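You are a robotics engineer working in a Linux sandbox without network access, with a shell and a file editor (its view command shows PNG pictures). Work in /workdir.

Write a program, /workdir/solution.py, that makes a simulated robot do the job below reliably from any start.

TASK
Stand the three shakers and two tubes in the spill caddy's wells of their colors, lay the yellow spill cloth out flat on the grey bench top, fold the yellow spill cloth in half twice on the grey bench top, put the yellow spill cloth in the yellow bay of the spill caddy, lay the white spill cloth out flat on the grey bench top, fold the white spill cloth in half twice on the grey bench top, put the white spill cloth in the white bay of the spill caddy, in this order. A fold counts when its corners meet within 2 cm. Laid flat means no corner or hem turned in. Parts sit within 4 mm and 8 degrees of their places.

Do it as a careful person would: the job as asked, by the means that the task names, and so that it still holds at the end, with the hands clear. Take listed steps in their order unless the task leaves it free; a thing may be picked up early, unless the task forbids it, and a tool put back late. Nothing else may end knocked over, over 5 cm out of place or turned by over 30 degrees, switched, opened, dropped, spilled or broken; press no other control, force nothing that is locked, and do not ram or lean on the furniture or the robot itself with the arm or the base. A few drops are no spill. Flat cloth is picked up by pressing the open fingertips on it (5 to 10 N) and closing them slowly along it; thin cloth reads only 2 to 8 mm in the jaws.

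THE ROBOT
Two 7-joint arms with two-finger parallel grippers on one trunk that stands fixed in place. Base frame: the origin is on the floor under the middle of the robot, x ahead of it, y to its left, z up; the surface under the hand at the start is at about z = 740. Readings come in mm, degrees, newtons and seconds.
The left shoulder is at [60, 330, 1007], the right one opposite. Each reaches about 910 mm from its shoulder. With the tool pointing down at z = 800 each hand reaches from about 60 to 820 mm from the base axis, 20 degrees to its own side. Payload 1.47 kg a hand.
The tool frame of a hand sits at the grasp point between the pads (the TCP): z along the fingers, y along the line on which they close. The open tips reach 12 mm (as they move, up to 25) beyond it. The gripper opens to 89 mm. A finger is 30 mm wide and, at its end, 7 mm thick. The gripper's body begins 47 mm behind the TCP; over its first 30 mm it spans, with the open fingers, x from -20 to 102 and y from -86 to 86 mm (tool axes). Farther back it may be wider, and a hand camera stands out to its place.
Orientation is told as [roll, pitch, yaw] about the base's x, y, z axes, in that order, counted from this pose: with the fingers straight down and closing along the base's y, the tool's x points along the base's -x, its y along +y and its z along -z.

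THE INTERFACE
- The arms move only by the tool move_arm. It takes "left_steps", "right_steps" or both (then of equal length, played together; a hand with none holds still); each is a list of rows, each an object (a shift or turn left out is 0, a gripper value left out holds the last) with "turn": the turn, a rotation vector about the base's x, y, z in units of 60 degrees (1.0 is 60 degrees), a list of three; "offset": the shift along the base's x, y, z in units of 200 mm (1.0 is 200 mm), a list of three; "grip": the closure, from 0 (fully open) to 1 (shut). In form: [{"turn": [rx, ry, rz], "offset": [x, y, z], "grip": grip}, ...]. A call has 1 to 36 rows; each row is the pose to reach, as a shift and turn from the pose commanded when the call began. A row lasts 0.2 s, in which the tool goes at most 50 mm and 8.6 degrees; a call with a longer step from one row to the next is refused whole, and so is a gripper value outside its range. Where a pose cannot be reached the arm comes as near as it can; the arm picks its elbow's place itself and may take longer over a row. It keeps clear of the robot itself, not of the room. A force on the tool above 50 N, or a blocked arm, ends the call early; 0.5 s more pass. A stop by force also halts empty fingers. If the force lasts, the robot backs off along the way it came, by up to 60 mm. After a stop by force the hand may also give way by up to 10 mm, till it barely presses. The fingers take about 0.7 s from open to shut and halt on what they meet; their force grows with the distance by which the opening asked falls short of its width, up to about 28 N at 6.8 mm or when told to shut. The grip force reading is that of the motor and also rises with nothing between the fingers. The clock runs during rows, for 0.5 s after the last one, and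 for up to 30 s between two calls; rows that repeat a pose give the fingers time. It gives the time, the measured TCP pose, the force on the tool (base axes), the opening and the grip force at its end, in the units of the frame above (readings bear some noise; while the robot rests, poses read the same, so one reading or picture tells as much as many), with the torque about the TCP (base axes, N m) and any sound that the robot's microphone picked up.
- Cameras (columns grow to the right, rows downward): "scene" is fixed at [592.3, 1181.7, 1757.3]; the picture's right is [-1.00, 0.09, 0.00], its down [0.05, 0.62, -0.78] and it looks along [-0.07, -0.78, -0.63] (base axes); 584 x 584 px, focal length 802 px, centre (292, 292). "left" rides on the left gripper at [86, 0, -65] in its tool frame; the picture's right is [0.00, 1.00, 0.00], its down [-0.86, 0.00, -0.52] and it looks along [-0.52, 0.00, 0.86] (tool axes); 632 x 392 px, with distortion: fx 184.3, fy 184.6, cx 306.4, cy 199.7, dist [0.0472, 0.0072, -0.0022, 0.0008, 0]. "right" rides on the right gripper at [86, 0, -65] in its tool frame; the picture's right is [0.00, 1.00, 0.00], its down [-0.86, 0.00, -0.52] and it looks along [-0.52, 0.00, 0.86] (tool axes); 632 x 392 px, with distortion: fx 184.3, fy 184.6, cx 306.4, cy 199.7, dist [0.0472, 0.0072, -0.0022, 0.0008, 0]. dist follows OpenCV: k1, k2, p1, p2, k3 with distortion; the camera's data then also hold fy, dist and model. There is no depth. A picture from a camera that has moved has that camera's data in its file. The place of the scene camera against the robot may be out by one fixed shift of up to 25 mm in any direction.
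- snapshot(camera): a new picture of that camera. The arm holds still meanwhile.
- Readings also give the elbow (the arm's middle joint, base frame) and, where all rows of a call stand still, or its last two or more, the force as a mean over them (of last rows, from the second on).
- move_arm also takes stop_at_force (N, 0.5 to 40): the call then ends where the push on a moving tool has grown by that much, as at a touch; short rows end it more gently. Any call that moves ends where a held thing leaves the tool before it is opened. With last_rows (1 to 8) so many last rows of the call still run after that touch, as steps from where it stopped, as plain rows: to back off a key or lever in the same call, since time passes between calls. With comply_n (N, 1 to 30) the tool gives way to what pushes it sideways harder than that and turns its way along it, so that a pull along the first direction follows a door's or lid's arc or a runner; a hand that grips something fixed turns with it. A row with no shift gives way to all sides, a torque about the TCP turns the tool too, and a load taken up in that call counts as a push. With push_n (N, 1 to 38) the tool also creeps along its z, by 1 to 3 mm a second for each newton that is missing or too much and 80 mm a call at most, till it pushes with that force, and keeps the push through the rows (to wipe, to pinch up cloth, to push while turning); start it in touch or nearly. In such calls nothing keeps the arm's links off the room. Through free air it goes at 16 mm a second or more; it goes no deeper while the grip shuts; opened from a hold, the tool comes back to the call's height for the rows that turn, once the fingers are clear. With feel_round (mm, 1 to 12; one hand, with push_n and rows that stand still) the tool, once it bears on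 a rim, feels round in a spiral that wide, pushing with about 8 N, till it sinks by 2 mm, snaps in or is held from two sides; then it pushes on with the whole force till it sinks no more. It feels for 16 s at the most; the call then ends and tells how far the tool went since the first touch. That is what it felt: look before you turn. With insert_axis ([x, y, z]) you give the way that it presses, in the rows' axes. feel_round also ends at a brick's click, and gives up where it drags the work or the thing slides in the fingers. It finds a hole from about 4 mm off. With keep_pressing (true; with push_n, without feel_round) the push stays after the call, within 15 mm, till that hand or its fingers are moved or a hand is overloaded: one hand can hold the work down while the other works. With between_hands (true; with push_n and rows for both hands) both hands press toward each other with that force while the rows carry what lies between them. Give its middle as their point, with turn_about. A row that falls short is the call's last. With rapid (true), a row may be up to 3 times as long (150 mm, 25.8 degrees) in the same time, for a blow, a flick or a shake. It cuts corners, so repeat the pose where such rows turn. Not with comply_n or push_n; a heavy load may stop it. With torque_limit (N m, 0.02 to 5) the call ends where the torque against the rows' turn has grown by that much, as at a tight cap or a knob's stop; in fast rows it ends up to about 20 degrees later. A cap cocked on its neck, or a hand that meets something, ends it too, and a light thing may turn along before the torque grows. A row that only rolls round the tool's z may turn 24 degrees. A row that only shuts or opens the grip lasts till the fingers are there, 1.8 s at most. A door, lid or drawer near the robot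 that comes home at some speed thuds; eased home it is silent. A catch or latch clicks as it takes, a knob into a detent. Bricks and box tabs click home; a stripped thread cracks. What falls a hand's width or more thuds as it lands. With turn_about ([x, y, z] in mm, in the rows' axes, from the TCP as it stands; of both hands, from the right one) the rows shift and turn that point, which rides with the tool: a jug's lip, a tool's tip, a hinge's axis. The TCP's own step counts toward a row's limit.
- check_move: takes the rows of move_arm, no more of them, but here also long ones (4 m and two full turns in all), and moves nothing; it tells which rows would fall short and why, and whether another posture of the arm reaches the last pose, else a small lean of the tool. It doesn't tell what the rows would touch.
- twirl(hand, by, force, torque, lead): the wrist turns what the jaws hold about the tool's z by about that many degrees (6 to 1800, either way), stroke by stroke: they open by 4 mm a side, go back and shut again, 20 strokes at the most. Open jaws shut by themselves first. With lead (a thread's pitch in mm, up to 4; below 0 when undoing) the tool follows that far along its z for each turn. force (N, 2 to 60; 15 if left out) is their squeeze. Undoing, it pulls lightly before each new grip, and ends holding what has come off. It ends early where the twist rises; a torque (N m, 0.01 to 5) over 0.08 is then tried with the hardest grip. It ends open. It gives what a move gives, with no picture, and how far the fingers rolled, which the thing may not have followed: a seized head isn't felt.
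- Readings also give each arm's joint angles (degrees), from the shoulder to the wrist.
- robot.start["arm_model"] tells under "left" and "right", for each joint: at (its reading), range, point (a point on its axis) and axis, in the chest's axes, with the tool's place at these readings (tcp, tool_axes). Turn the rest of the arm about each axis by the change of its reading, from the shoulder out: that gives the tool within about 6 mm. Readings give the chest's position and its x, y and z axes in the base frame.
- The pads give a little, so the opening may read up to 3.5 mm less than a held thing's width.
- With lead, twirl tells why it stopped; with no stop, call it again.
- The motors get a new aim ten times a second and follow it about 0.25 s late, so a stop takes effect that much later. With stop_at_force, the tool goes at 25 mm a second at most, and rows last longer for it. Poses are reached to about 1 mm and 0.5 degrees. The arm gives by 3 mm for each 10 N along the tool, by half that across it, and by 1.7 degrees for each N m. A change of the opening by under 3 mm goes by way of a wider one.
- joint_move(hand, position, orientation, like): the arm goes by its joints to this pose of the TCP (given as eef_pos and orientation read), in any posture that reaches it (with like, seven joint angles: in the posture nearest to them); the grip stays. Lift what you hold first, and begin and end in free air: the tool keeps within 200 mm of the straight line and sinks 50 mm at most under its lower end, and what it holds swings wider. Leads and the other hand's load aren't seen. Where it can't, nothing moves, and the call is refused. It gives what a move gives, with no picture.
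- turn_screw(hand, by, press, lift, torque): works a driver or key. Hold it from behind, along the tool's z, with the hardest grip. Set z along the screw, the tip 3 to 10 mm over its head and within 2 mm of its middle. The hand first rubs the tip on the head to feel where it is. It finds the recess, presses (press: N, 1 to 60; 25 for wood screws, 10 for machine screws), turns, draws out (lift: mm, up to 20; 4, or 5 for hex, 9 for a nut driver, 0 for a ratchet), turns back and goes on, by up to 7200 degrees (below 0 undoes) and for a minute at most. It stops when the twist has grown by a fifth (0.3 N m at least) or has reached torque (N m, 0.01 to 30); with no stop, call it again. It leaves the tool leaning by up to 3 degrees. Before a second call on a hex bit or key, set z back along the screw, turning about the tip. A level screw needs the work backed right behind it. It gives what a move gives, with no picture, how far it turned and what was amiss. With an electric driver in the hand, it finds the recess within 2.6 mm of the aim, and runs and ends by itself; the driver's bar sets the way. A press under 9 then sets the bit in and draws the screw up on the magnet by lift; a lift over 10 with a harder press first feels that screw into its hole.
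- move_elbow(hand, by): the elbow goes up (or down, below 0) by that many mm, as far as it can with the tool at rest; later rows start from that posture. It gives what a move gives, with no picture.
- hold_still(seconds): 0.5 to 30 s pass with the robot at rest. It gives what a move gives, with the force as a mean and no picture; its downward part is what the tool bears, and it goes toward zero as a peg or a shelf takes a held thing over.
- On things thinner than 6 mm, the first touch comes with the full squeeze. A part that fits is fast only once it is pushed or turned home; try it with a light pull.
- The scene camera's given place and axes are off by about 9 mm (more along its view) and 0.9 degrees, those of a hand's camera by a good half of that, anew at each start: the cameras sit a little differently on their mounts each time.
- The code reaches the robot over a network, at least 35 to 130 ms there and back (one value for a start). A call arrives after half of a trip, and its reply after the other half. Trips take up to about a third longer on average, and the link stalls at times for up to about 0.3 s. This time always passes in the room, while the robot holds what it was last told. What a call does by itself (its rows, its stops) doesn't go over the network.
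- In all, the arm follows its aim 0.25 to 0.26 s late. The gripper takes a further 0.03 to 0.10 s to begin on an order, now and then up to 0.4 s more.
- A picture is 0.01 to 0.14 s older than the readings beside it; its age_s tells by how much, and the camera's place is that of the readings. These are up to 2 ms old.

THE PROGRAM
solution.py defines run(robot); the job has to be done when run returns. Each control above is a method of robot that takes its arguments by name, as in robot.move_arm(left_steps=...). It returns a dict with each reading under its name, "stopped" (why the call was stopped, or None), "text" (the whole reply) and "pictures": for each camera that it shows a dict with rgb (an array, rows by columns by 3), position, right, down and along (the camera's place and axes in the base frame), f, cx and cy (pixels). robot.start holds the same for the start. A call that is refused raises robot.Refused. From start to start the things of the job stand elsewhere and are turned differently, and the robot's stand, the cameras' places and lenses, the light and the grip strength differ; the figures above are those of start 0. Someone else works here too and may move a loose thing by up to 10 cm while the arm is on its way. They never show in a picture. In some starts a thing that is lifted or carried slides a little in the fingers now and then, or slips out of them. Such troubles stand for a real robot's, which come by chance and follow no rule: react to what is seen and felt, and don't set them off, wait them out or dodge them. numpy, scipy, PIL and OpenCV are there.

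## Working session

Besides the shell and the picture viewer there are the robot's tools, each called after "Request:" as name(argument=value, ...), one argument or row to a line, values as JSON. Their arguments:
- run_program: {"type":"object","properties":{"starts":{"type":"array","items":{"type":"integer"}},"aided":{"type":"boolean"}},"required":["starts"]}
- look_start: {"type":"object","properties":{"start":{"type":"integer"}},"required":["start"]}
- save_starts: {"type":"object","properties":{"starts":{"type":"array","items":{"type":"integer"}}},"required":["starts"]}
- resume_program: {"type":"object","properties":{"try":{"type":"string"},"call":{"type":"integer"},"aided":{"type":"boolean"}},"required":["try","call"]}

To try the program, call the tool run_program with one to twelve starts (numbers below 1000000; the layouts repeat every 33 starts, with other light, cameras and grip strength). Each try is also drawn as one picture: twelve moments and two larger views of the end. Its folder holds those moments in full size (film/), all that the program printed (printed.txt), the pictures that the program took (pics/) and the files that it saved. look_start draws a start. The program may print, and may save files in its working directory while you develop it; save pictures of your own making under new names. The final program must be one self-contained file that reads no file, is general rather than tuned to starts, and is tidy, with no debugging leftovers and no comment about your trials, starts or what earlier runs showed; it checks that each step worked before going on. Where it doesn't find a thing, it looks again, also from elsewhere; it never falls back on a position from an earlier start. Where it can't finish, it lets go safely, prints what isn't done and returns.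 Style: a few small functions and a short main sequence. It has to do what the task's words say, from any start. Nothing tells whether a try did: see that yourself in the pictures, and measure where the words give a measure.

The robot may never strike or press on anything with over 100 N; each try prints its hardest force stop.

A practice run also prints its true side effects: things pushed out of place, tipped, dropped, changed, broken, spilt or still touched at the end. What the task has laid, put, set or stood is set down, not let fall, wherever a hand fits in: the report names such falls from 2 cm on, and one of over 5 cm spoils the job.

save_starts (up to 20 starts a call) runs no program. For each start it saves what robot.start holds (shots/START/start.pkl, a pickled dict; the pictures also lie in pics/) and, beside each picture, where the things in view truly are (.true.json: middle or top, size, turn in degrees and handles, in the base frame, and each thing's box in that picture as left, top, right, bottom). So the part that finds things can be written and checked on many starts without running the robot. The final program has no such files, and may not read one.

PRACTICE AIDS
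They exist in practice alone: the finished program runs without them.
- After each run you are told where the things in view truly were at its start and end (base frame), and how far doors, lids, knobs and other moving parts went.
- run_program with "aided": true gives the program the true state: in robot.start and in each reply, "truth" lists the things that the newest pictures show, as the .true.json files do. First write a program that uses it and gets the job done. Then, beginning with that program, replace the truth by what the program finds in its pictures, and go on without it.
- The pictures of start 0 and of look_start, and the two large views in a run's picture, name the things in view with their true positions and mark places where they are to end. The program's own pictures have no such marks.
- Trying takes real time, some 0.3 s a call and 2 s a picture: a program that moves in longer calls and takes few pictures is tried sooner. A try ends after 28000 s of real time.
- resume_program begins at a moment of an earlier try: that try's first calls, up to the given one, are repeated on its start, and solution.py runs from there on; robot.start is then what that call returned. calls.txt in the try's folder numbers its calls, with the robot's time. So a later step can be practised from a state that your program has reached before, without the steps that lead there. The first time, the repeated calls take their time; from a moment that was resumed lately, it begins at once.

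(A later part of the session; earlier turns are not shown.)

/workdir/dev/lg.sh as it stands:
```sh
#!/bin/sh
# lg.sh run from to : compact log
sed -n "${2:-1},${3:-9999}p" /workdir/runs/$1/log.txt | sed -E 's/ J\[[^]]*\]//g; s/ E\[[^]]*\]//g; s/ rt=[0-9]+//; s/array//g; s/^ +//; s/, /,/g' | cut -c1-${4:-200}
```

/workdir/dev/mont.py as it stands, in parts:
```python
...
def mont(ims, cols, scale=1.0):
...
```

```bash
cd /workdir; for s in $(seq 124 135); do echo "== $s elbow $(grep -c move_elbow runs/016_start$s/log.txt) jm $(grep -c joint_move runs/016_start$s/log.txt) ref $(grep -c REFUSED runs/016_start$s/log.txt) $(tail -n 2 runs/016_start$s/log.txt | tr '\n' ' ' | cut -c1-140)"; grep -E "^(PACK|TOUCH|BADFOLD|SHEAR|RIM)" runs/016_start$s/log.txt | sed -E 's/^PACK //; s/ size//; s/yellow/y/; s/white/w/; s/[0-9.]+@-?[0-9]+\///g; s/@-?[0-9]+//g; s/^TOUCH/T/; s/^RIM [0-9]+ ([24]) ([0-9.]+) .*/r\1:\2/' | tr '\n' '|' | sed 's/|r2/\n r2/g'; echo; done
```

```text
== 124 elbow 18 jm 2 ref 0 PACK 32 white crease58+10 size 130.1 128.7 lag 12.2 26.6 DONE 
r2:6.9|4 y fold4 146.2 127.1 lag 53.6 37.4|T 14:4.4 22:7.3|r4:13.5|6 y crease58+10 134.8 127.1 lag 30.8 15.2|r4:12.8|8 y crease45+22 134.8 128.4 lag 23.6 9.2|T 14:6.4 22:8.4
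 r2:5.2|13 y fold5 141.0 130.9 lag 54.8 20.6|T 14:4.2 22:5.7|r4:13.9|15 y crease45+0 140.1 130.9 lag 40.4 13.4|r4:12.8|17 y end48+25 138.4 129.6 lag 27.8 15.8|r4:14.1
 r2:14.3|24 w fold0 137.5 127.3 lag 30.2 12.8|26 w pull 133.1 128.3 lag 42.2 8.6|28 w slide 129.6 129.4 lag 36.2 8.0|T 14:4.6 22:6.3|r4:11.9|30 w crease32+0 133.0 126.5 lag 12.8 16.4|T 14:5.6 22:7.2|r4:17.6|32 w crease58+10 130.1 128.7 lag 12.2 26.6|
== 125 elbow 25 jm 1 ref 0    TEXT stops so far: 1 DONE 
r2:7.3|4 y fold5 136.9 132.1 lag 42.2 17.0|6 y pull 135.3 134.4 lag 43.4 15.8|8 y slide 135.8 137.8 lag 41.6 15.8|T 14:4.9 22:6.3|r4:9.7|10 y crease32+30 139.3 133.2 lag 43.4 12.8|r4:8.5|12 y crease32+0 142.4 130.1 lag 53.0 6.8
 r2:8.1|17 y fold0 134.3 126.8 lag 29.0 20.6|19 y slide 133.1 130.7 lag 30.8 11.6|21 y pull 137.1 131.3 lag 54.2 10.4|T 14:4.2 22:5.5|r4:10.8|23 y crease45+22 144.6 136.2 lag 39.2 8.0|r4:7.7|25 y hem45+30 142.3 129.0 lag 32.6 18.8|r4:12.1
 r2:8.8|32 w fold1 132.0 127.5 lag 47.6 14.6|T 14:4.7 22:6.9|r4:9.1|34 w end48+25 143.0 129.3 lag 48.2 12.2|r4:9.0|36 w crease32+30 151.5 128.0 lag -17.8 -17.8|T 14:3.1 22:3.9|
== 126 elbow 20 jm 0 ref 0 sol.Trouble: the yellow cloth does not lie flat  
r2:9.5|4 y fold0 131.7 128.2 lag 30.8 9.8|6 y slide 130.7 128.7 lag 27.8 5.6|8 y pull 133.1 128.8 lag 29.0 5.6|T 14:7.0 22:10.3|r4:10.9|10 y crease45+0 150.2 129.5 lag 36.2 3.8|r4:18.7|12 y end48+25 146.2 128.2 lag 38.6 32.6|
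== 127 elbow 42 jm 0 ref 0 PACK 38 white crease45+22 size 133.6 125.4 lag 24.8 8.6 DONE 
r2:7.9|4 y fold1 136.0 130.6 lag 36.8 18.2|6 y slide 135.7 131.1 lag 32.6 15.2|8 y pull 135.5 128.6 lag 40.4 11.0|T 14:0.0 22:2.4|r4:32.1|10 y crease45+22 140.0 134.4 lag 50.6 0.2|r4:8.1|12 y hem45+30 145.8 136.3 lag 56.0 6.8|BADFOLD1|SHEAR
 r2:6.6|20 y fold3 252.8 126.0 lag 4.4 6.8|r4:7.4|SHEAR
 r2:10.1|30 w fold3 128.7 129.2 lag 33.8 12.2|32 w slide 128.2 125.7 lag 36.2 14.0|34 w pull 129.2 127.0 lag 27.8 5.0|T 14:2.5 22:5.7|r4:16.4|36 w crease58+10 131.9 125.8 lag 26.0 6.8|r4:15.0|38 w crease45+22 133.6 125.4 lag 24.8 8.6|
== 128 elbow 34 jm 1 ref 0    TEXT right hand out of reach, approached as far as the arm can: row 1 DONE 
r2:6.8|4 y fold2 135.5 133.1 lag 56.0 23.0|T 14:3.4 22:5.2|r4:11.8|6 y crease32+0 139.5 133.5 lag 45.2 3.8|r4:10.5|8 y crease58+10 132.0 129.9 lag 22.4 9.8|T 14:5.0 22:9.3
 r2:8.4|13 y fold3 133.5 130.5 lag 38.6 17.0|15 y pull 137.3 128.0 lag 44.0 12.2|17 y slide 136.2 130.9 lag 38.6 9.8|T 14:6.1 22:8.2|r4:9.8|19 y hem45+30 134.0 128.3 lag 38.6 6.2|r4:15.2|21 y crease45+0 145.9 131.3 lag 42.2 5.0|r4:9.9|SHEAR
 r2:7.9|31 w fold4 133.4 128.0 lag 43.4 11.6|33 w slide 136.0 126.9 lag 40.4 10.4|35 w pull 134.0 125.8 lag 48.8 5.6|T 14:4.7 22:5.8|r4:9.3|37 w crease32+30 139.2 128.7 lag 43.4 3.8|r4:12.1|39 w crease32+0 139.6 133.5 lag 40.4 3.2
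 r2:6.4|44 w fold5 143.3 132.0 lag -17.8 -17.8|T 14:4.4 22:6.2|r4:13.5|46 w crease45+22 143.2 135.9 lag 53.0 18.2|r4:8.8|48 w hem45+30 148.9 126.8 lag -17.8 -17.8|T 14:3.1 22:4.8|
== 129 elbow 18 jm 0 ref 0 sol.Trouble: not in their wells: green, black, purple, blue, orange  

== 130 elbow 25 jm 1 ref 0    #696 t=1458.7 rt=3345   R5 [438.5, 86.8, 945.8] [0.0, -0.3, -64.8] F[-0.3, -0.7, -0.6] w0.1 g22.6 J[13, 24, 41, 96, -17, 67, -56] E[204, 
r2:7.5|4 y fold4 131.1 131.4 lag 34.4 14.6|6 y pull 131.3 134.4 lag 33.8 7.4|8 y slide 129.4 132.8 lag 24.8 3.2|T 14:5.1 22:6.3|r4:10.3|10 y hem45+30 150.4 126.7 lag 14.6 8.6|T 14:4.4 22:6.6|r4:12.8|12 y crease45+0 146.0 129.7 lag 2.6 7.4|T 14:4.0 22:6.8
 r2:8.0|17 y fold5 144.7 126.7 lag 45.8 6.8|T 14:6.6 22:9.2|r4:10.7|19 y crease32+30 141.8 142.7 lag 46.4 -14.8|r4:9.0|21 y crease32+0 147.8 143.9 lag 56.0 -4.0|r4:13.9|SHEAR
 r2:12.8|31 w fold0 127.6 127.8 lag 27.2 8.0|33 w pull 130.3 127.9 lag 30.8 5.0|35 w slide 130.3 128.6 lag 30.2 5.6|T 14:7.2 22:10.0|r4:10.8|37 w crease45+22 133.8 130.0 lag 29.6 4.4|r4:15.9|39 w hem45+30 132.8 131.4 lag 22.4 2.0|T 14:--0.4 22:5.1
 r2:8.5|44 w fold1 148.6 127.4 lag 6.2 0.2|T 14:4.2 22:6.0|r4:10.1|46 w end48+25 149.7 145.5 lag 42.8 9.8|r4:6.7|48 w crease32+30 150.8 142.0 lag 9.8 8.6|T 14:3.8 22:6.1|
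== 131 elbow 27 jm 0 ref 0 PACK 29 white fold1 size 173.7 156.0 lag 12.8 12.8 DONE 
r2:6.8|4 y fold5 131.6 134.0 lag 44.0 4.4|6 y pull 137.8 136.4 lag 50.0 -1.6|T 14:4.5 22:5.9|r4:12.5|8 y crease58+10 138.6 132.6 lag 41.0 2.6|r4:13.9|10 y crease45+22 139.5 130.5 lag 41.6 3.2
 r2:8.6|15 y fold0 137.6 129.0 lag -17.8 -17.8|T 14:5.2 22:7.1|r4:8.9|17 y crease45+0 139.6 130.4 lag 45.8 2.0|r4:8.4|19 y end48+25 137.7 131.8 lag 48.2 8.6|r4:16.3|SHEAR
 r2:4.3|29 w fold1 173.7 156.0 lag 12.8 12.8|
== 132 elbow 27 jm 1 ref 0 PACK 39 white crease32+30 size 136.2 126.1 lag 27.8 6.8 DONE 
r2:12.0|4 y fold0 133.5 130.9 lag 32.6 14.0|6 y slide 128.8 131.0 lag 24.8 8.0|8 y pull 130.7 130.3 lag 25.4 7.4|T 14:6.9 22:10.5|r4:9.6|10 y crease32+30 129.6 131.5 lag 23.0 3.2|T 14:5.9 22:9.0|r4:9.6|12 y crease32+0 136.4 131.9 lag 28.4 2.0|SHEAR
 r2:8.5|20 y fold1 150.8 132.0 lag 4.4 0.8|T 14:5.0 22:6.3|r4:13.0|22 y crease45+22 152.1 131.4 lag 36.8 14.0|r4:10.3|24 y hem45+30 150.1 130.6 lag 36.8 10.4|r4:12.9
 r2:13.3|31 w fold2 132.2 128.3 lag 23.6 12.8|33 w slide 133.3 128.5 lag 24.2 11.6|35 w pull 130.3 131.8 lag 24.2 17.6|T 14:4.2 22:8.1|r4:11.3|37 w end48+25 136.9 132.0 lag 21.2 6.2|T 14:4.9 22:8.7|r4:9.5|39 w crease32+30 136.2 126.1 lag 27.8 6.8|
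== 133 elbow 28 jm 1 ref 0 PACK 39 white crease45+0 size 159.4 128.4 lag 48.8 -10.0 DONE 
r2:9.2|4 y fold1 138.0 130.5 lag 42.8 8.0|6 y slide 136.5 130.5 lag 35.0 5.0|8 y pull 142.2 132.0 lag 54.2 0.8|T 14:4.3 22:5.8|r4:14.2|10 y crease45+0 141.0 130.8 lag 43.4 5.6|r4:12.8|12 y end48+25 136.6 133.6 lag 29.6 5.0|SHEAR
 r2:13.9|20 y fold2 149.3 124.5 lag -17.8 -17.8|T 14:2.8 22:3.4|r4:9.6|22 y crease32+0 150.2 135.9 lag 53.0 -1.6|r4:21.4|24 y crease58+10 150.8 130.9 lag -17.8 -17.8|T 14:--0.2 22:4.0|r4:12.3
 r2:10.8|31 w fold3 132.6 131.9 lag 44.0 19.4|33 w slide 138.0 131.8 lag 40.4 17.6|35 w pull 137.9 127.9 lag 55.4 11.6|T 14:3.9 22:5.3|r4:14.8|37 w hem45+30 151.8 131.5 lag 44.6 -6.4|r4:15.6|39 w crease45+0 159.4 128.4 lag 48.8 -10.0|
== 134 elbow 43 jm 0 ref 0 sol.Trouble: the yellow cloth does not lie flat  
r2:6.5|4 y fold2 142.5 126.5 lag 50.6 17.0|T 14:6.8 22:8.9|r4:13.8|6 y crease45+22 145.8 129.6 lag -17.8 -17.8|T 14:6.5 22:9.4|r4:18.7|8 y hem45+30 152.4 131.0 lag 10.4 6.2|T 14:6.5 22:8.7|
== 135 elbow 29 jm 0 ref 0    #749 t=1645.5 rt=3750   R5 [415.2, 77.0, 947.5] [0.2, 0.0, 140.4] F[0.0, -0.5, -0.1] w0.1 g23.2 J[55, 14, -6, 102, 2, 64, 87] E[136, -231
r2:9.9|4 y fold3 147.7 129.1 lag 52.4 16.4|T 14:4.5 22:6.4|r4:8.4|6 y crease32+0 143.4 128.5 lag 51.8 6.2|r4:15.6|8 y crease58+10 150.8 126.7 lag -17.8 -17.8|T 14:3.4 22:4.5|SHEAR
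 r2:6.9|16 y fold4 135.0 130.5 lag -17.8 -17.8|T 14:4.2 22:6.0|r4:13.5|18 y hem45+30 138.2 133.1 lag 53.0 1.4|r4:14.5|20 y crease45+0 137.8 131.5 lag 38.6 8.6|r4:13.2
 r2:7.2|27 w fold5 134.5 129.8 lag 40.4 15.8|29 w pull 140.1 129.6 lag 56.0 10.4|T 14:4.7 22:5.7|r4:8.9|31 w crease32+30 144.0 129.2 lag 52.4 -0.4|r4:9.8|33 w crease32+0 142.4 130.2 lag 45.8 0.2
 r2:8.3|38 w fold0 131.4 130.9 lag 24.2 20.6|40 w slide 132.9 130.1 lag 24.8 12.8|42 w pull 133.8 131.2 lag 27.8 14.6|T 14:5.7 22:7.5|r4:8.8|44 w crease45+22 135.1 130.5 lag 13.4 17.6|T 14:4.8 22:7.0|r4:9.6|46 w hem45+30 152.5 151.6 lag 11.6 3.8|T 14:6.2 22:9.1|
```

```bash
cd /workdir; grep -n -m1 "^FOLD" runs/016_start124/log.txt; n=$(grep -n -m1 "^FOLD" runs/016_start124/log.txt | cut -d: -f1); sh dev/lg.sh 016_start124 $n $((n+22)) 170; for s in 124 125 126 130 132; do grep -E "^(share|RIM)" runs/016_start$s/log.txt | sed -E 's/share //; s/ \[.*\]//' | tr '\n' '|' | sed -E 's/(RIM[^|]*)\|/\1\n/g' | head -6; done
```

```text
262:FOLD 4 {'span': 38, 'lean': 48, 'height': 24, 'over': 6}
FOLD 4 {'span': 38,'lean': 48,'height': 24,'over': 6}
#205 t=467.9   R9 [399.1,-367.5,1027.4] [-0.4,-0.2,-179.9] F[0.2,-0.2,0.2] w88.9 g0.1
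#206 t=469.2 move_elbow {'hand': 'right','by': 150} R0 [398.9,-367.5,1028.1] [-0.2,-0.2,179.9] F[0.1,0.1,-0.7] w88.9 g0.0
TEXT right hand out of reach,approached as far as the arm can: row 1
#207 t=473.1   L16 [418.2,-93.6,878.5] [0.0,0.1,179.8] F[0.4,0.5,0.0] w45.1 g0.0
#208 t=474.9   L6 [419.8,-91.9,791.1] [-5.9,0.0,179.7] F[0.8,-0.2,1.2] w45.1 g0.2
#209 t=476.7  {'stop_at_force': 5} L5 [420.7,-93.4,767.4] [-6.0,0.1,179.7] F[-0.8,-0.1,3.8] w45.3 g0.8
#210 t=478.2  {'push_n': 10} L4 [421.0,-93.4,766.3] [-6.1,0.2,179.7] F[-2.8,0.2,9.9] w45.4 g1.3
share -0.96 drop 5.4 z -1.1 [-3.6  0.4  8.7]
#211 t=479.9  {'push_n': 10} L5 [420.9,-94.3,766.4] [-6.9,0.3,-179.9] F[-2.7,1.0,9.8] w45.4 g2.1
share -0.16 drop 6.6 z -0.5 [-3.5  1.2  8.6]
#212 t=487.8  {'push_n': 10} L12 [421.6,-83.5,768.6] [-16.6,0.2,179.8] F[-2.0,0.4,10.1] w6.9 g14.2
RIM 38 2 6.9 14.2
#213 snap pics/254_left.png
#214 t=493.0   L22 [418.5,132.3,775.1] [47.5,-0.4,180.0] F[-0.2,0.2,1.6] w5.2 g27.6
#215 snap pics/256_left.png
#216 t=495.4   L7 [419.5,142.0,776.3] [48.0,0.0,179.8] F[0.4,-1.4,2.8] w42.8 g0.1
#217 t=497.9   L9 [421.3,177.2,918.8] [0.2,0.2,-179.5] F[0.4,1.3,-0.5] w41.9 g0.0
#218 t=499.4 move_elbow {'hand': 'left','by': 150} L0 [421.0,175.9,918.3] [0.1,0.3,-179.7] F[-0.1,-0.1,0.0] w41.9 g0.1
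TEXT left hand out of reach,approached as far as the arm can: row 1
#219 t=501.5   L7 [401.1,369.1,1030.8] [0.2,0.1,179.7] F[-0.2,-0.1,-0.3] w41.9 g0.1
#220 t=504.3   R11 [369.3,-25.0,1037.2] [0.2,13.9,-135.7] F[0.1,0.5,0.0] w88.9 g0.1
#221 snap pics/262_right.png
-0.96 drop 5.4 z -1.1|-0.16 drop 6.6 z -0.5|RIM 38 2 6.9 14.2
-0.62 drop 9.8 z -4.1|-0.17 drop 10.5 z -4.0|RIM 58 4 13.5 26.1
-1.00 drop 9.8 z -0.9|-0.35 drop 11.0 z -0.6|RIM 45 4 12.8 27.3
-0.80 drop 5.4 z -0.9|-0.67 drop 6.4 z -0.5|-0.44 drop 7.2 z -0.2|RIM 38 2 5.2 18.0
-1.00 drop 9.8 z -0.2|-0.49 drop 11.0 z -0.8|RIM 45 4 13.9 23.1
-0.90 drop 9.8 z -0.8|-0.88 drop 10.9 z -1.5|-0.57 drop 11.9 z -1.0|RIM 48 4 12.8 21.5
-1.00 drop 5.4 z -1.2|-0.25 drop 6.6 z -0.4|RIM 38 2 7.3 23.4
0.86 drop -2.2 z 1.9|0.47 drop -3.2 z 1.0|-0.78 drop 9.8 z 0.7|-1.00 drop 10.7 z 1.8|-0.85 drop 11.9 z 2.7|RIM 32 4 9.7 27.0
-0.79 drop 9.8 z 0.5|-0.53 drop 10.7 z 0.5|RIM 32 4 8.5 27.5
-0.67 drop 5.4 z -2.2|-0.37 drop 6.2 z -1.7|RIM 45 2 8.1 22.5
0.48 drop -2.2 z 1.9|-0.67 drop 9.8 z -0.3|-0.37 drop 10.6 z -1.2|RIM 45 4 10.8 27.5
-0.73 drop 9.8 z -0.3|-0.82 drop 10.7 z -0.8|-0.60 drop 11.7 z -0.6|RIM 45 4 7.7 25.3
-0.59 drop 5.4 z -2.3|-0.17 drop 6.1 z -1.8|RIM 45 2 9.5 27.2
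0.98 drop -2.2 z 2.2|0.38 drop -3.4 z 1.0|-1.00 drop 9.8 z -1.0|-0.17 drop 11.0 z -0.9|RIM 45 4 10.9 25.0
-0.92 drop 9.8 z -0.5|-0.96 drop 10.9 z -1.6|-0.42 drop 12.1 z -0.9|RIM 48 4 18.7 25.6
-0.44 drop 5.4 z -1.1|RIM 38 2 7.5 15.0
0.83 drop -2.2 z 4.9|0.91 drop -3.2 z 3.6|0.72 drop -4.3 z 2.7|-0.76 drop 9.8 z -0.7|-0.90 drop 10.7 z -1.4|-0.60 drop 11.8 z -0.6|RIM 45 4 10.3 25.3
-0.83 drop 9.8 z 1.3|-1.00 drop 10.8 z 0.3|-0.77 drop 12.0 z 0.2|RIM 45 4 12.8 26.5
-0.71 drop 5.4 z -1.2|-0.32 drop 6.2 z -0.7|RIM 38 2 8.0 27.2
-0.90 drop 9.8 z 0.7|-0.64 drop 10.9 z 0.5|-0.52 drop 11.6 z 1.1|RIM 32 4 10.7 27.6
-1.00 drop 9.8 z 1.2|-0.74 drop 11.0 z 0.8|-0.50 drop 11.9 z 1.4|RIM 32 4 9.0 28.1
-0.66 drop 5.4 z -2.4|-0.22 drop 6.2 z -1.9|RIM 45 2 12.0 27.5
1.00 drop -2.2 z 1.4|0.85 drop -3.4 z 0.1|0.81 drop -4.4 z -0.6|-0.99 drop 9.8 z 0.9|-0.84 drop 11.0 z 0.8|-0.29 drop 12.0 z 1.6|RIM 32 4 9.6 27.6
-1.00 drop 9.8 z 0.9|-0.50 drop 11.0 z 0.8|RIM 32 4 9.6 27.4
-0.99 drop 5.4 z -0.3|-0.00 drop 6.6 z 0.3|RIM 32 2 8.5 27.8
-0.65 drop 9.8 z -2.1|-0.11 drop 10.6 z -1.6|RIM 45 4 13.0 23.5
-0.39 drop 9.8 z -2.4|RIM 45 4 10.3 24.0
```

```bash
cd /workdir; python3 - <<'E'
import glob,cv2,sys,re
sys.path.insert(0,'dev'); from mont import mont
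ims=[]
for s in (124,125,126,130,132,133):
    d=f'runs/016_start{s}'; ops=[l.split()[1:4] for l in open(d+'/log.txt') if l.startswith('RIM') and l.split()[2]=='2']
    for f,o in list(zip(sorted(glob.glob(d+'/s_*ownpinched*')),ops))[:3]:
        n=int(f.rsplit('/',1)[1][2:4]); a=cv2.imread(f); cv2.putText(a,f'{s} span{o[0]} w{o[2]}',(70,12),0,.45,(255,0,0),1); ims+=[a,cv2.imread(glob.glob(f'{d}/s_{n+1:02d}_*')[0])]
cv2.imwrite('dev/view/a.png',mont(ims,6,1.0))
E
```

```text
(no output)
```

View /workdir/dev/view/a.png

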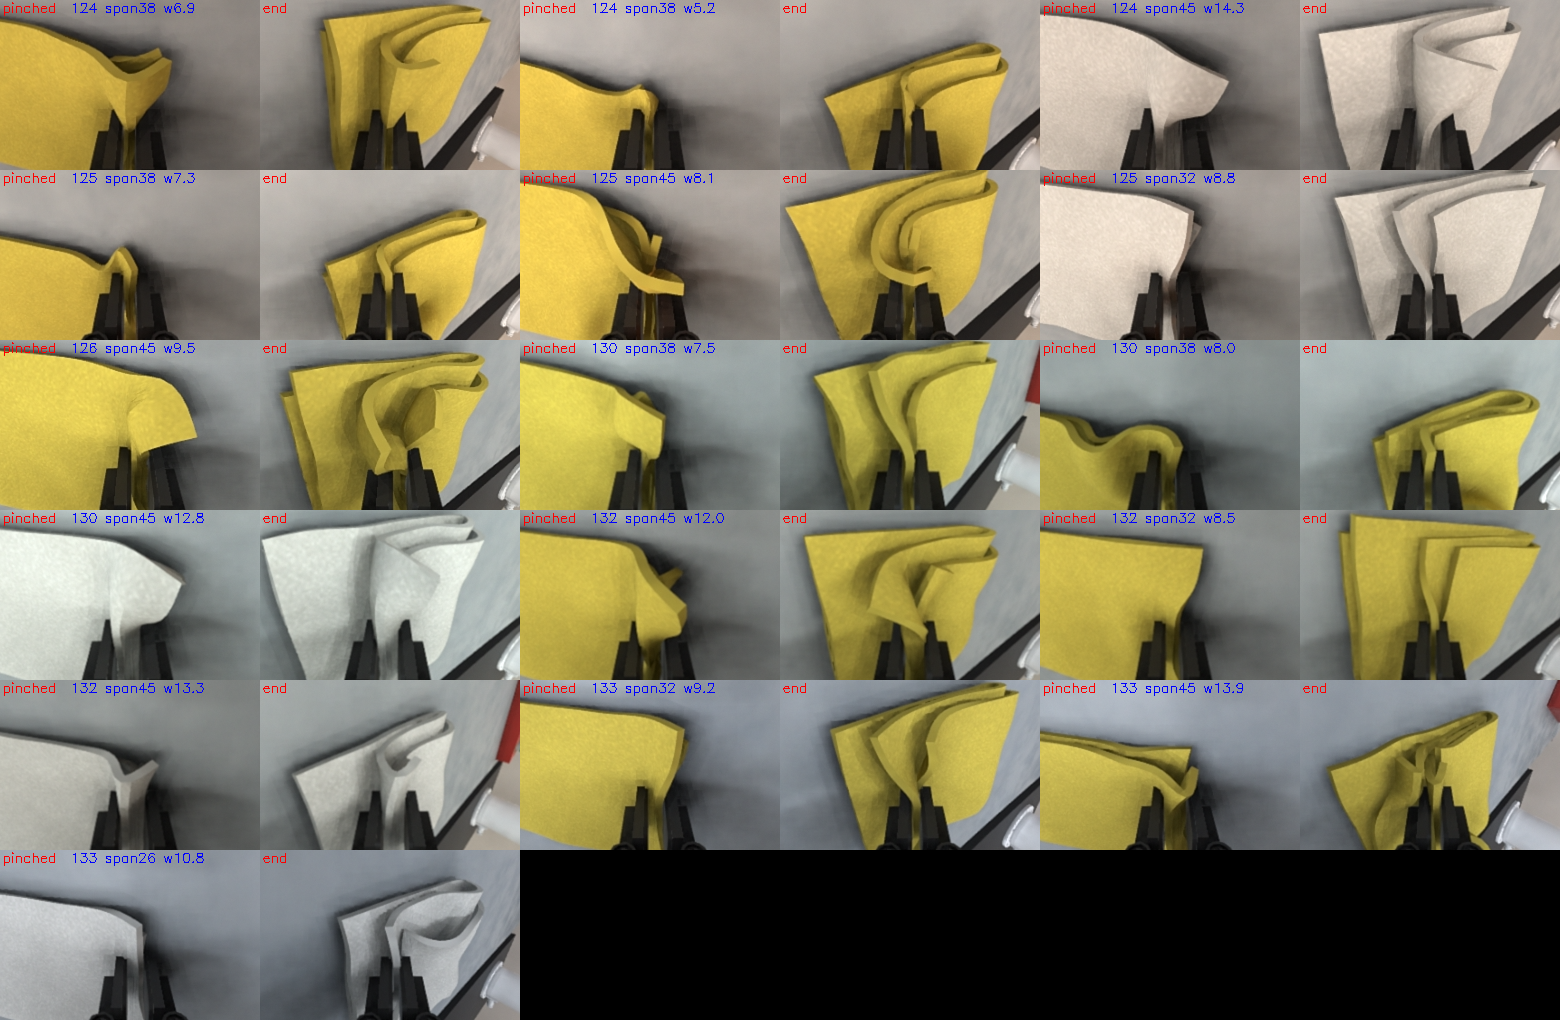

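```bash
cd /workdir; python3 - <<'E'
import glob,cv2,sys,re,numpy as np
sys.path.insert(0,'dev'); from mont import mont
rows=[]
for s in (124,125,126,127,128,130,132,133,135):
    d=f'runs/016_start{s}'; ims=[cv2.imread(f) for f in sorted(glob.glob(d+'/s_*pack*'))][:12]
    cv2.putText(ims[0],str(s),(1,12),0,.4,(255,0,0),1); rows+=ims+[np.zeros_like(ims[0])]*(12-len(ims))
cv2.imwrite('dev/view/a.png',mont(rows,12,1.0))
E
```

```text
(no output)
```

View /workdir/dev/view/a.png

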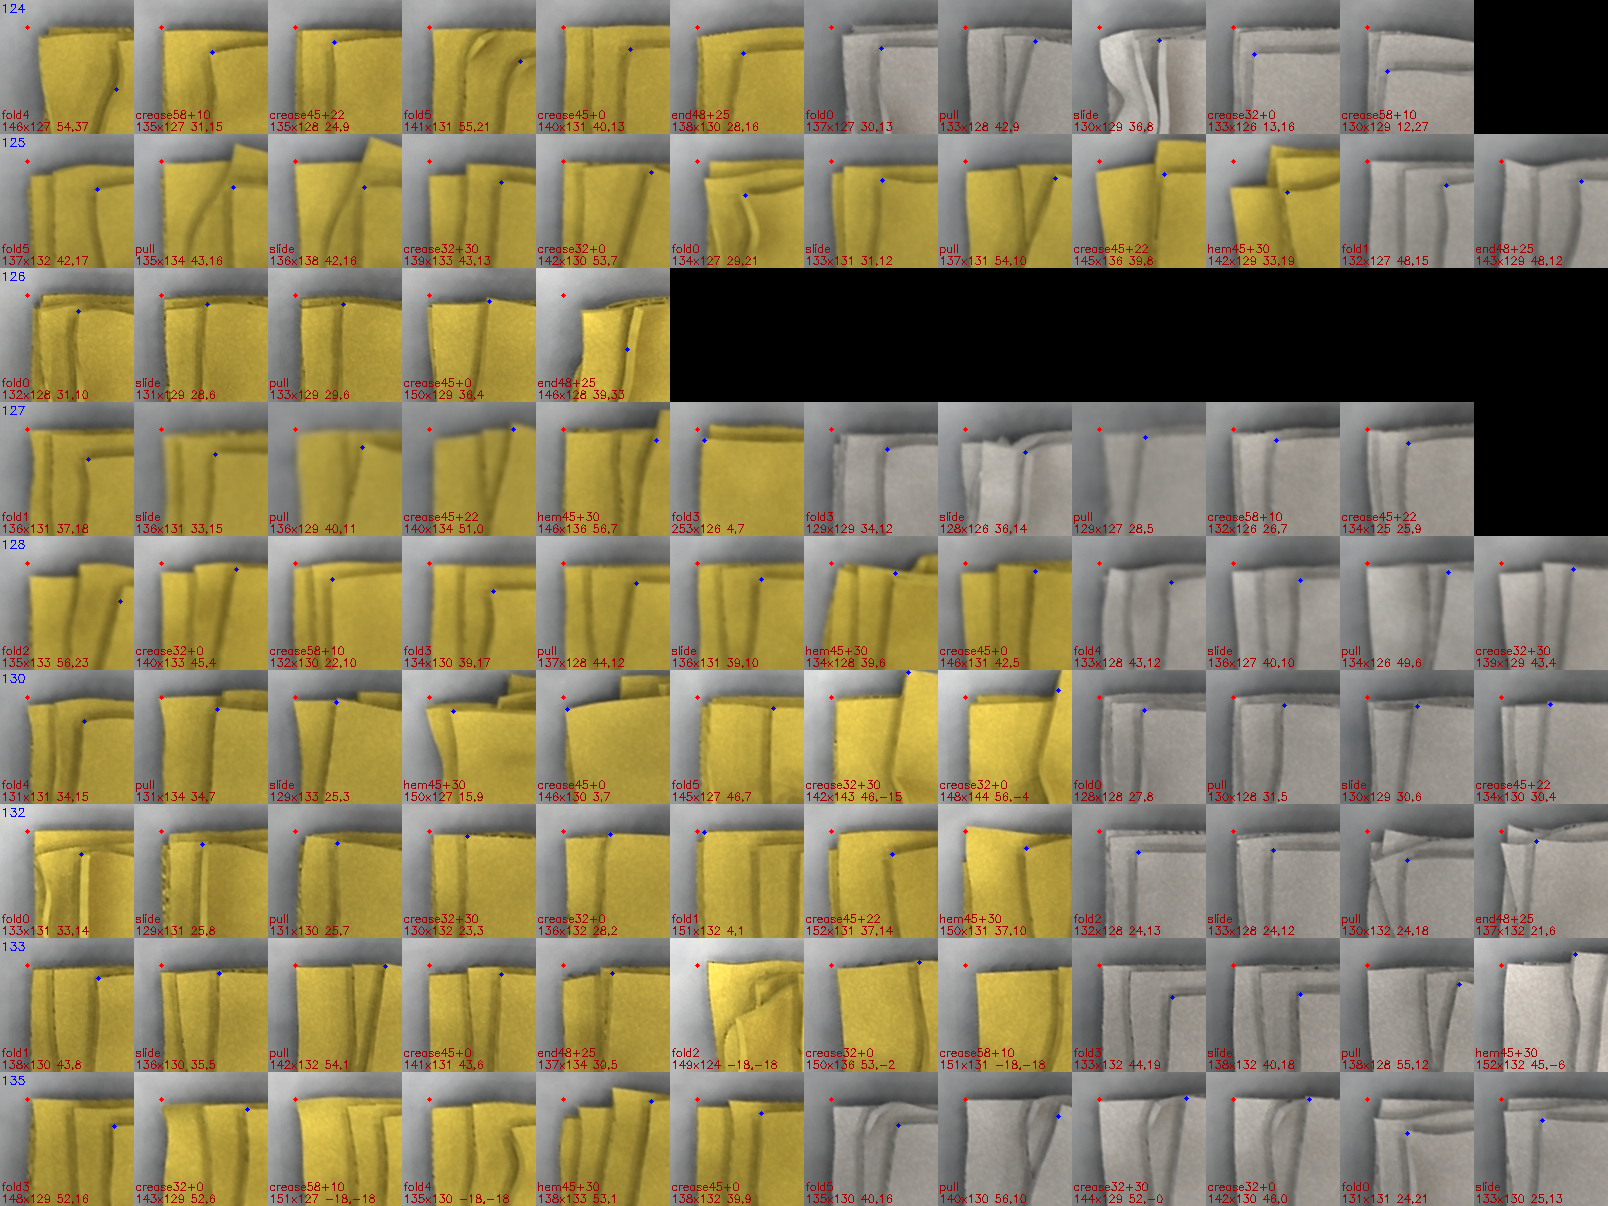

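```bash
cd /workdir; python3 - <<'E'
import glob,cv2,sys,re,numpy as np
sys.path.insert(0,'dev'); from mont import mont
rows=[]
for s in (124,125,127,128,130,131,132,133,135):
    d=f'runs/016_start{s}'; ims=[cv2.imread(f) for f in sorted(glob.glob(d+'/s_*strip*'))][:10]
    cv2.putText(ims[0],str(s),(1,12),0,.4,(255,0,0),1); rows+=ims+[np.zeros_like(ims[0])]*(10-len(ims))
cv2.imwrite('dev/view/a.png',mont(rows,10,.9))
E
grep -h "SEE.*\(fold1\|shear\)" runs/016_start1{27,28,30,32,33,35}/log.txt | sed -E 's/\[\(.*//' | grep -B1 shear | cut -c1-90; grep -h "RES fold_[bc]" runs/015_start*/log.txt | cut -c1-120; python3 -c "import mujoco; print(mujoco.__version__)"
```

```text
SEE 40 yellow fold1 1 [358.5 134.9] side 174.4 box 250.9 123.8 
SEE 41 yellow shear 1 [360.2 143.2] side 174.5 box 251.6 124.5 
SEE 46 white fold1 1 [359.5 151.9] side 178.0 box 251.0 129.7 
SEE 47 white shear 1 [362.  164.3] side 177.4 box 252.1 128.0 
--
SEE 25 white fold1 1 [361.4  81.2] side 177.8 box 254.3 127.9 
SEE 26 white shear 1 [364.8  91.6] side 177.3 box 254.8 128.0 
--
SEE 21 white fold1 1 [367.4  45.1] side 179.2 box 255.0 127.4 
SEE 22 white shear 1 [371.9  53. ] side 177.4 box 253.5 127.1 
--
SEE 16 yellow fold1 1 [365.3  20.4] side 178.3 box 255.0 128.9 
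SEE 17 yellow shear 1 [368.8  28.7] side 178.4 box 255.5 129.7 
--
SEE 18 yellow fold1 1 [357.  -81.4] side 177.1 box 258.8 126.0 
SEE 19 yellow shear 1 [360.3 -80.4] side 172.5 box 251.6 126.0 
--
SEE 16 yellow fold1 1 [373.9  23. ] side 179.1 box 253.7 128.2 
SEE 17 yellow shear 1 [376.7  34.5] side 179.4 box 255.2 128.8 
RES fold_b[] len 148.5 wid 137.8 side 131.4 9:4.1@2/3.6@3 16:6.2@1/5.2@4 26:9.6@2/8.8@3
RES fold_b[] len 145.3 wid 144.0 side 135.8 9:2.6@2/2.0@4 16:3.3@1/2.8@2 26:5.4@1/4.4@3
RES fold_c[] len 151.5 wid 147.0 side 137.1 9:5.6@1/4.8@3 16:6.6@0/5.3@3 26:7.4@2/6.6@3
RES fold_b[] len 157.8 wid 179.8 side 144.1 9:3.8@2/3.4@4 16:5.6@2/4.9@4 26:7.3@2/6.6@4
RES fold_c[] len 152.0 wid 140.3 side 135.6 9:3.4@2/3.0@4 16:4.3@1/3.5@3 26:8.0@1/5.0@3
RES fold_b[] len 155.8 wid 135.5 side 136.2 9:4.0@1/3.2@4 16:4.4@2/3.9@3 26:7.7@1/6.2@4
RES fold_b[] len 145.2 wid 139.3 side 119.0 9:3.9@1/3.4@3 16:4.7@0/3.7@3 26:4.5@2/4.1@3
RES fold_c[] len 145.4 wid 229.6 side 150.0 9:4.3@1/3.4@3 16:4.8@2/4.1@5 26:6.3@2/5.4@2
3.10.0
```

View /workdir/dev/view/a.png

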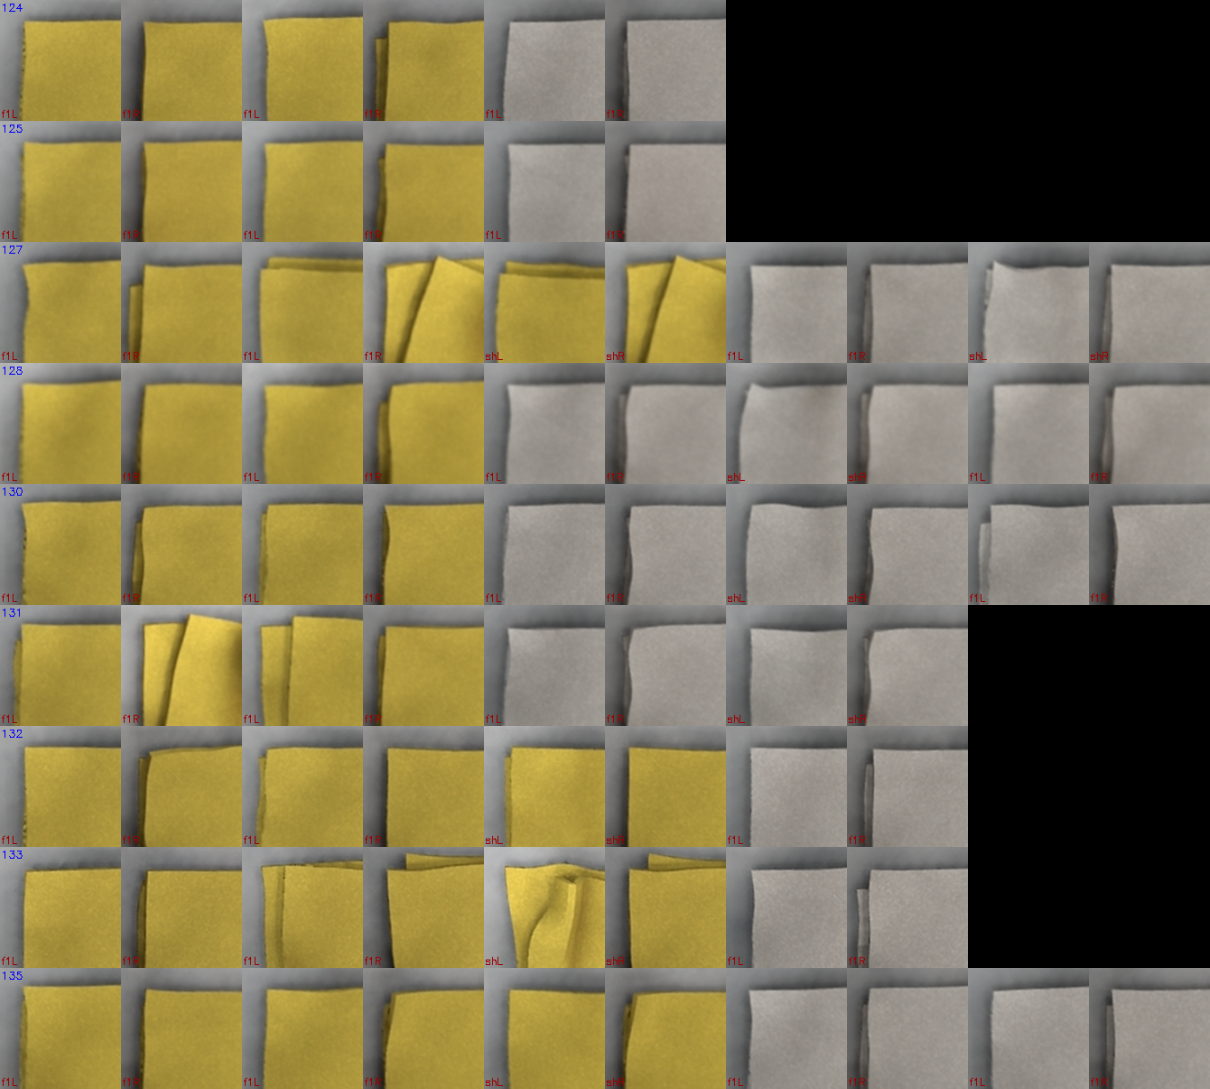

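```bash
cd /workdir; ls; ls dev dev/parts; wc -l dev/parts/*
```

```text
dev
pics
runs
shots
solution.py
start0
dev:
70_cloth_run014.py.txt
__pycache__
build.sh
cl0.py
dbg.py
devx.py
lg.sh
mock.py
mont.py
off.py
parts
parts_015
rig0.py
sol.py
strip.py
t1.py
t10.py
t11.py
t12.py
t13.py
t14.py
t15.py
t16.py
t17.py
t18.py
t2.py
t3.py
t4.py
t5.py
t6.py
t7.py
t8.py
t9.py
view

dev/parts:
10_core.py
20_view.py
30_find.py
40_room.py
50_bottles.py
60_outline.py
70_cloth.py
80_fold.py
  211 dev/parts/10_core.py
  159 dev/parts/20_view.py
  187 dev/parts/30_find.py
  162 dev/parts/40_room.py
  250 dev/parts/50_bottles.py
  112 dev/parts/60_outline.py
  248 dev/parts/70_cloth.py
  208 dev/parts/80_fold.py
 1537 total
```

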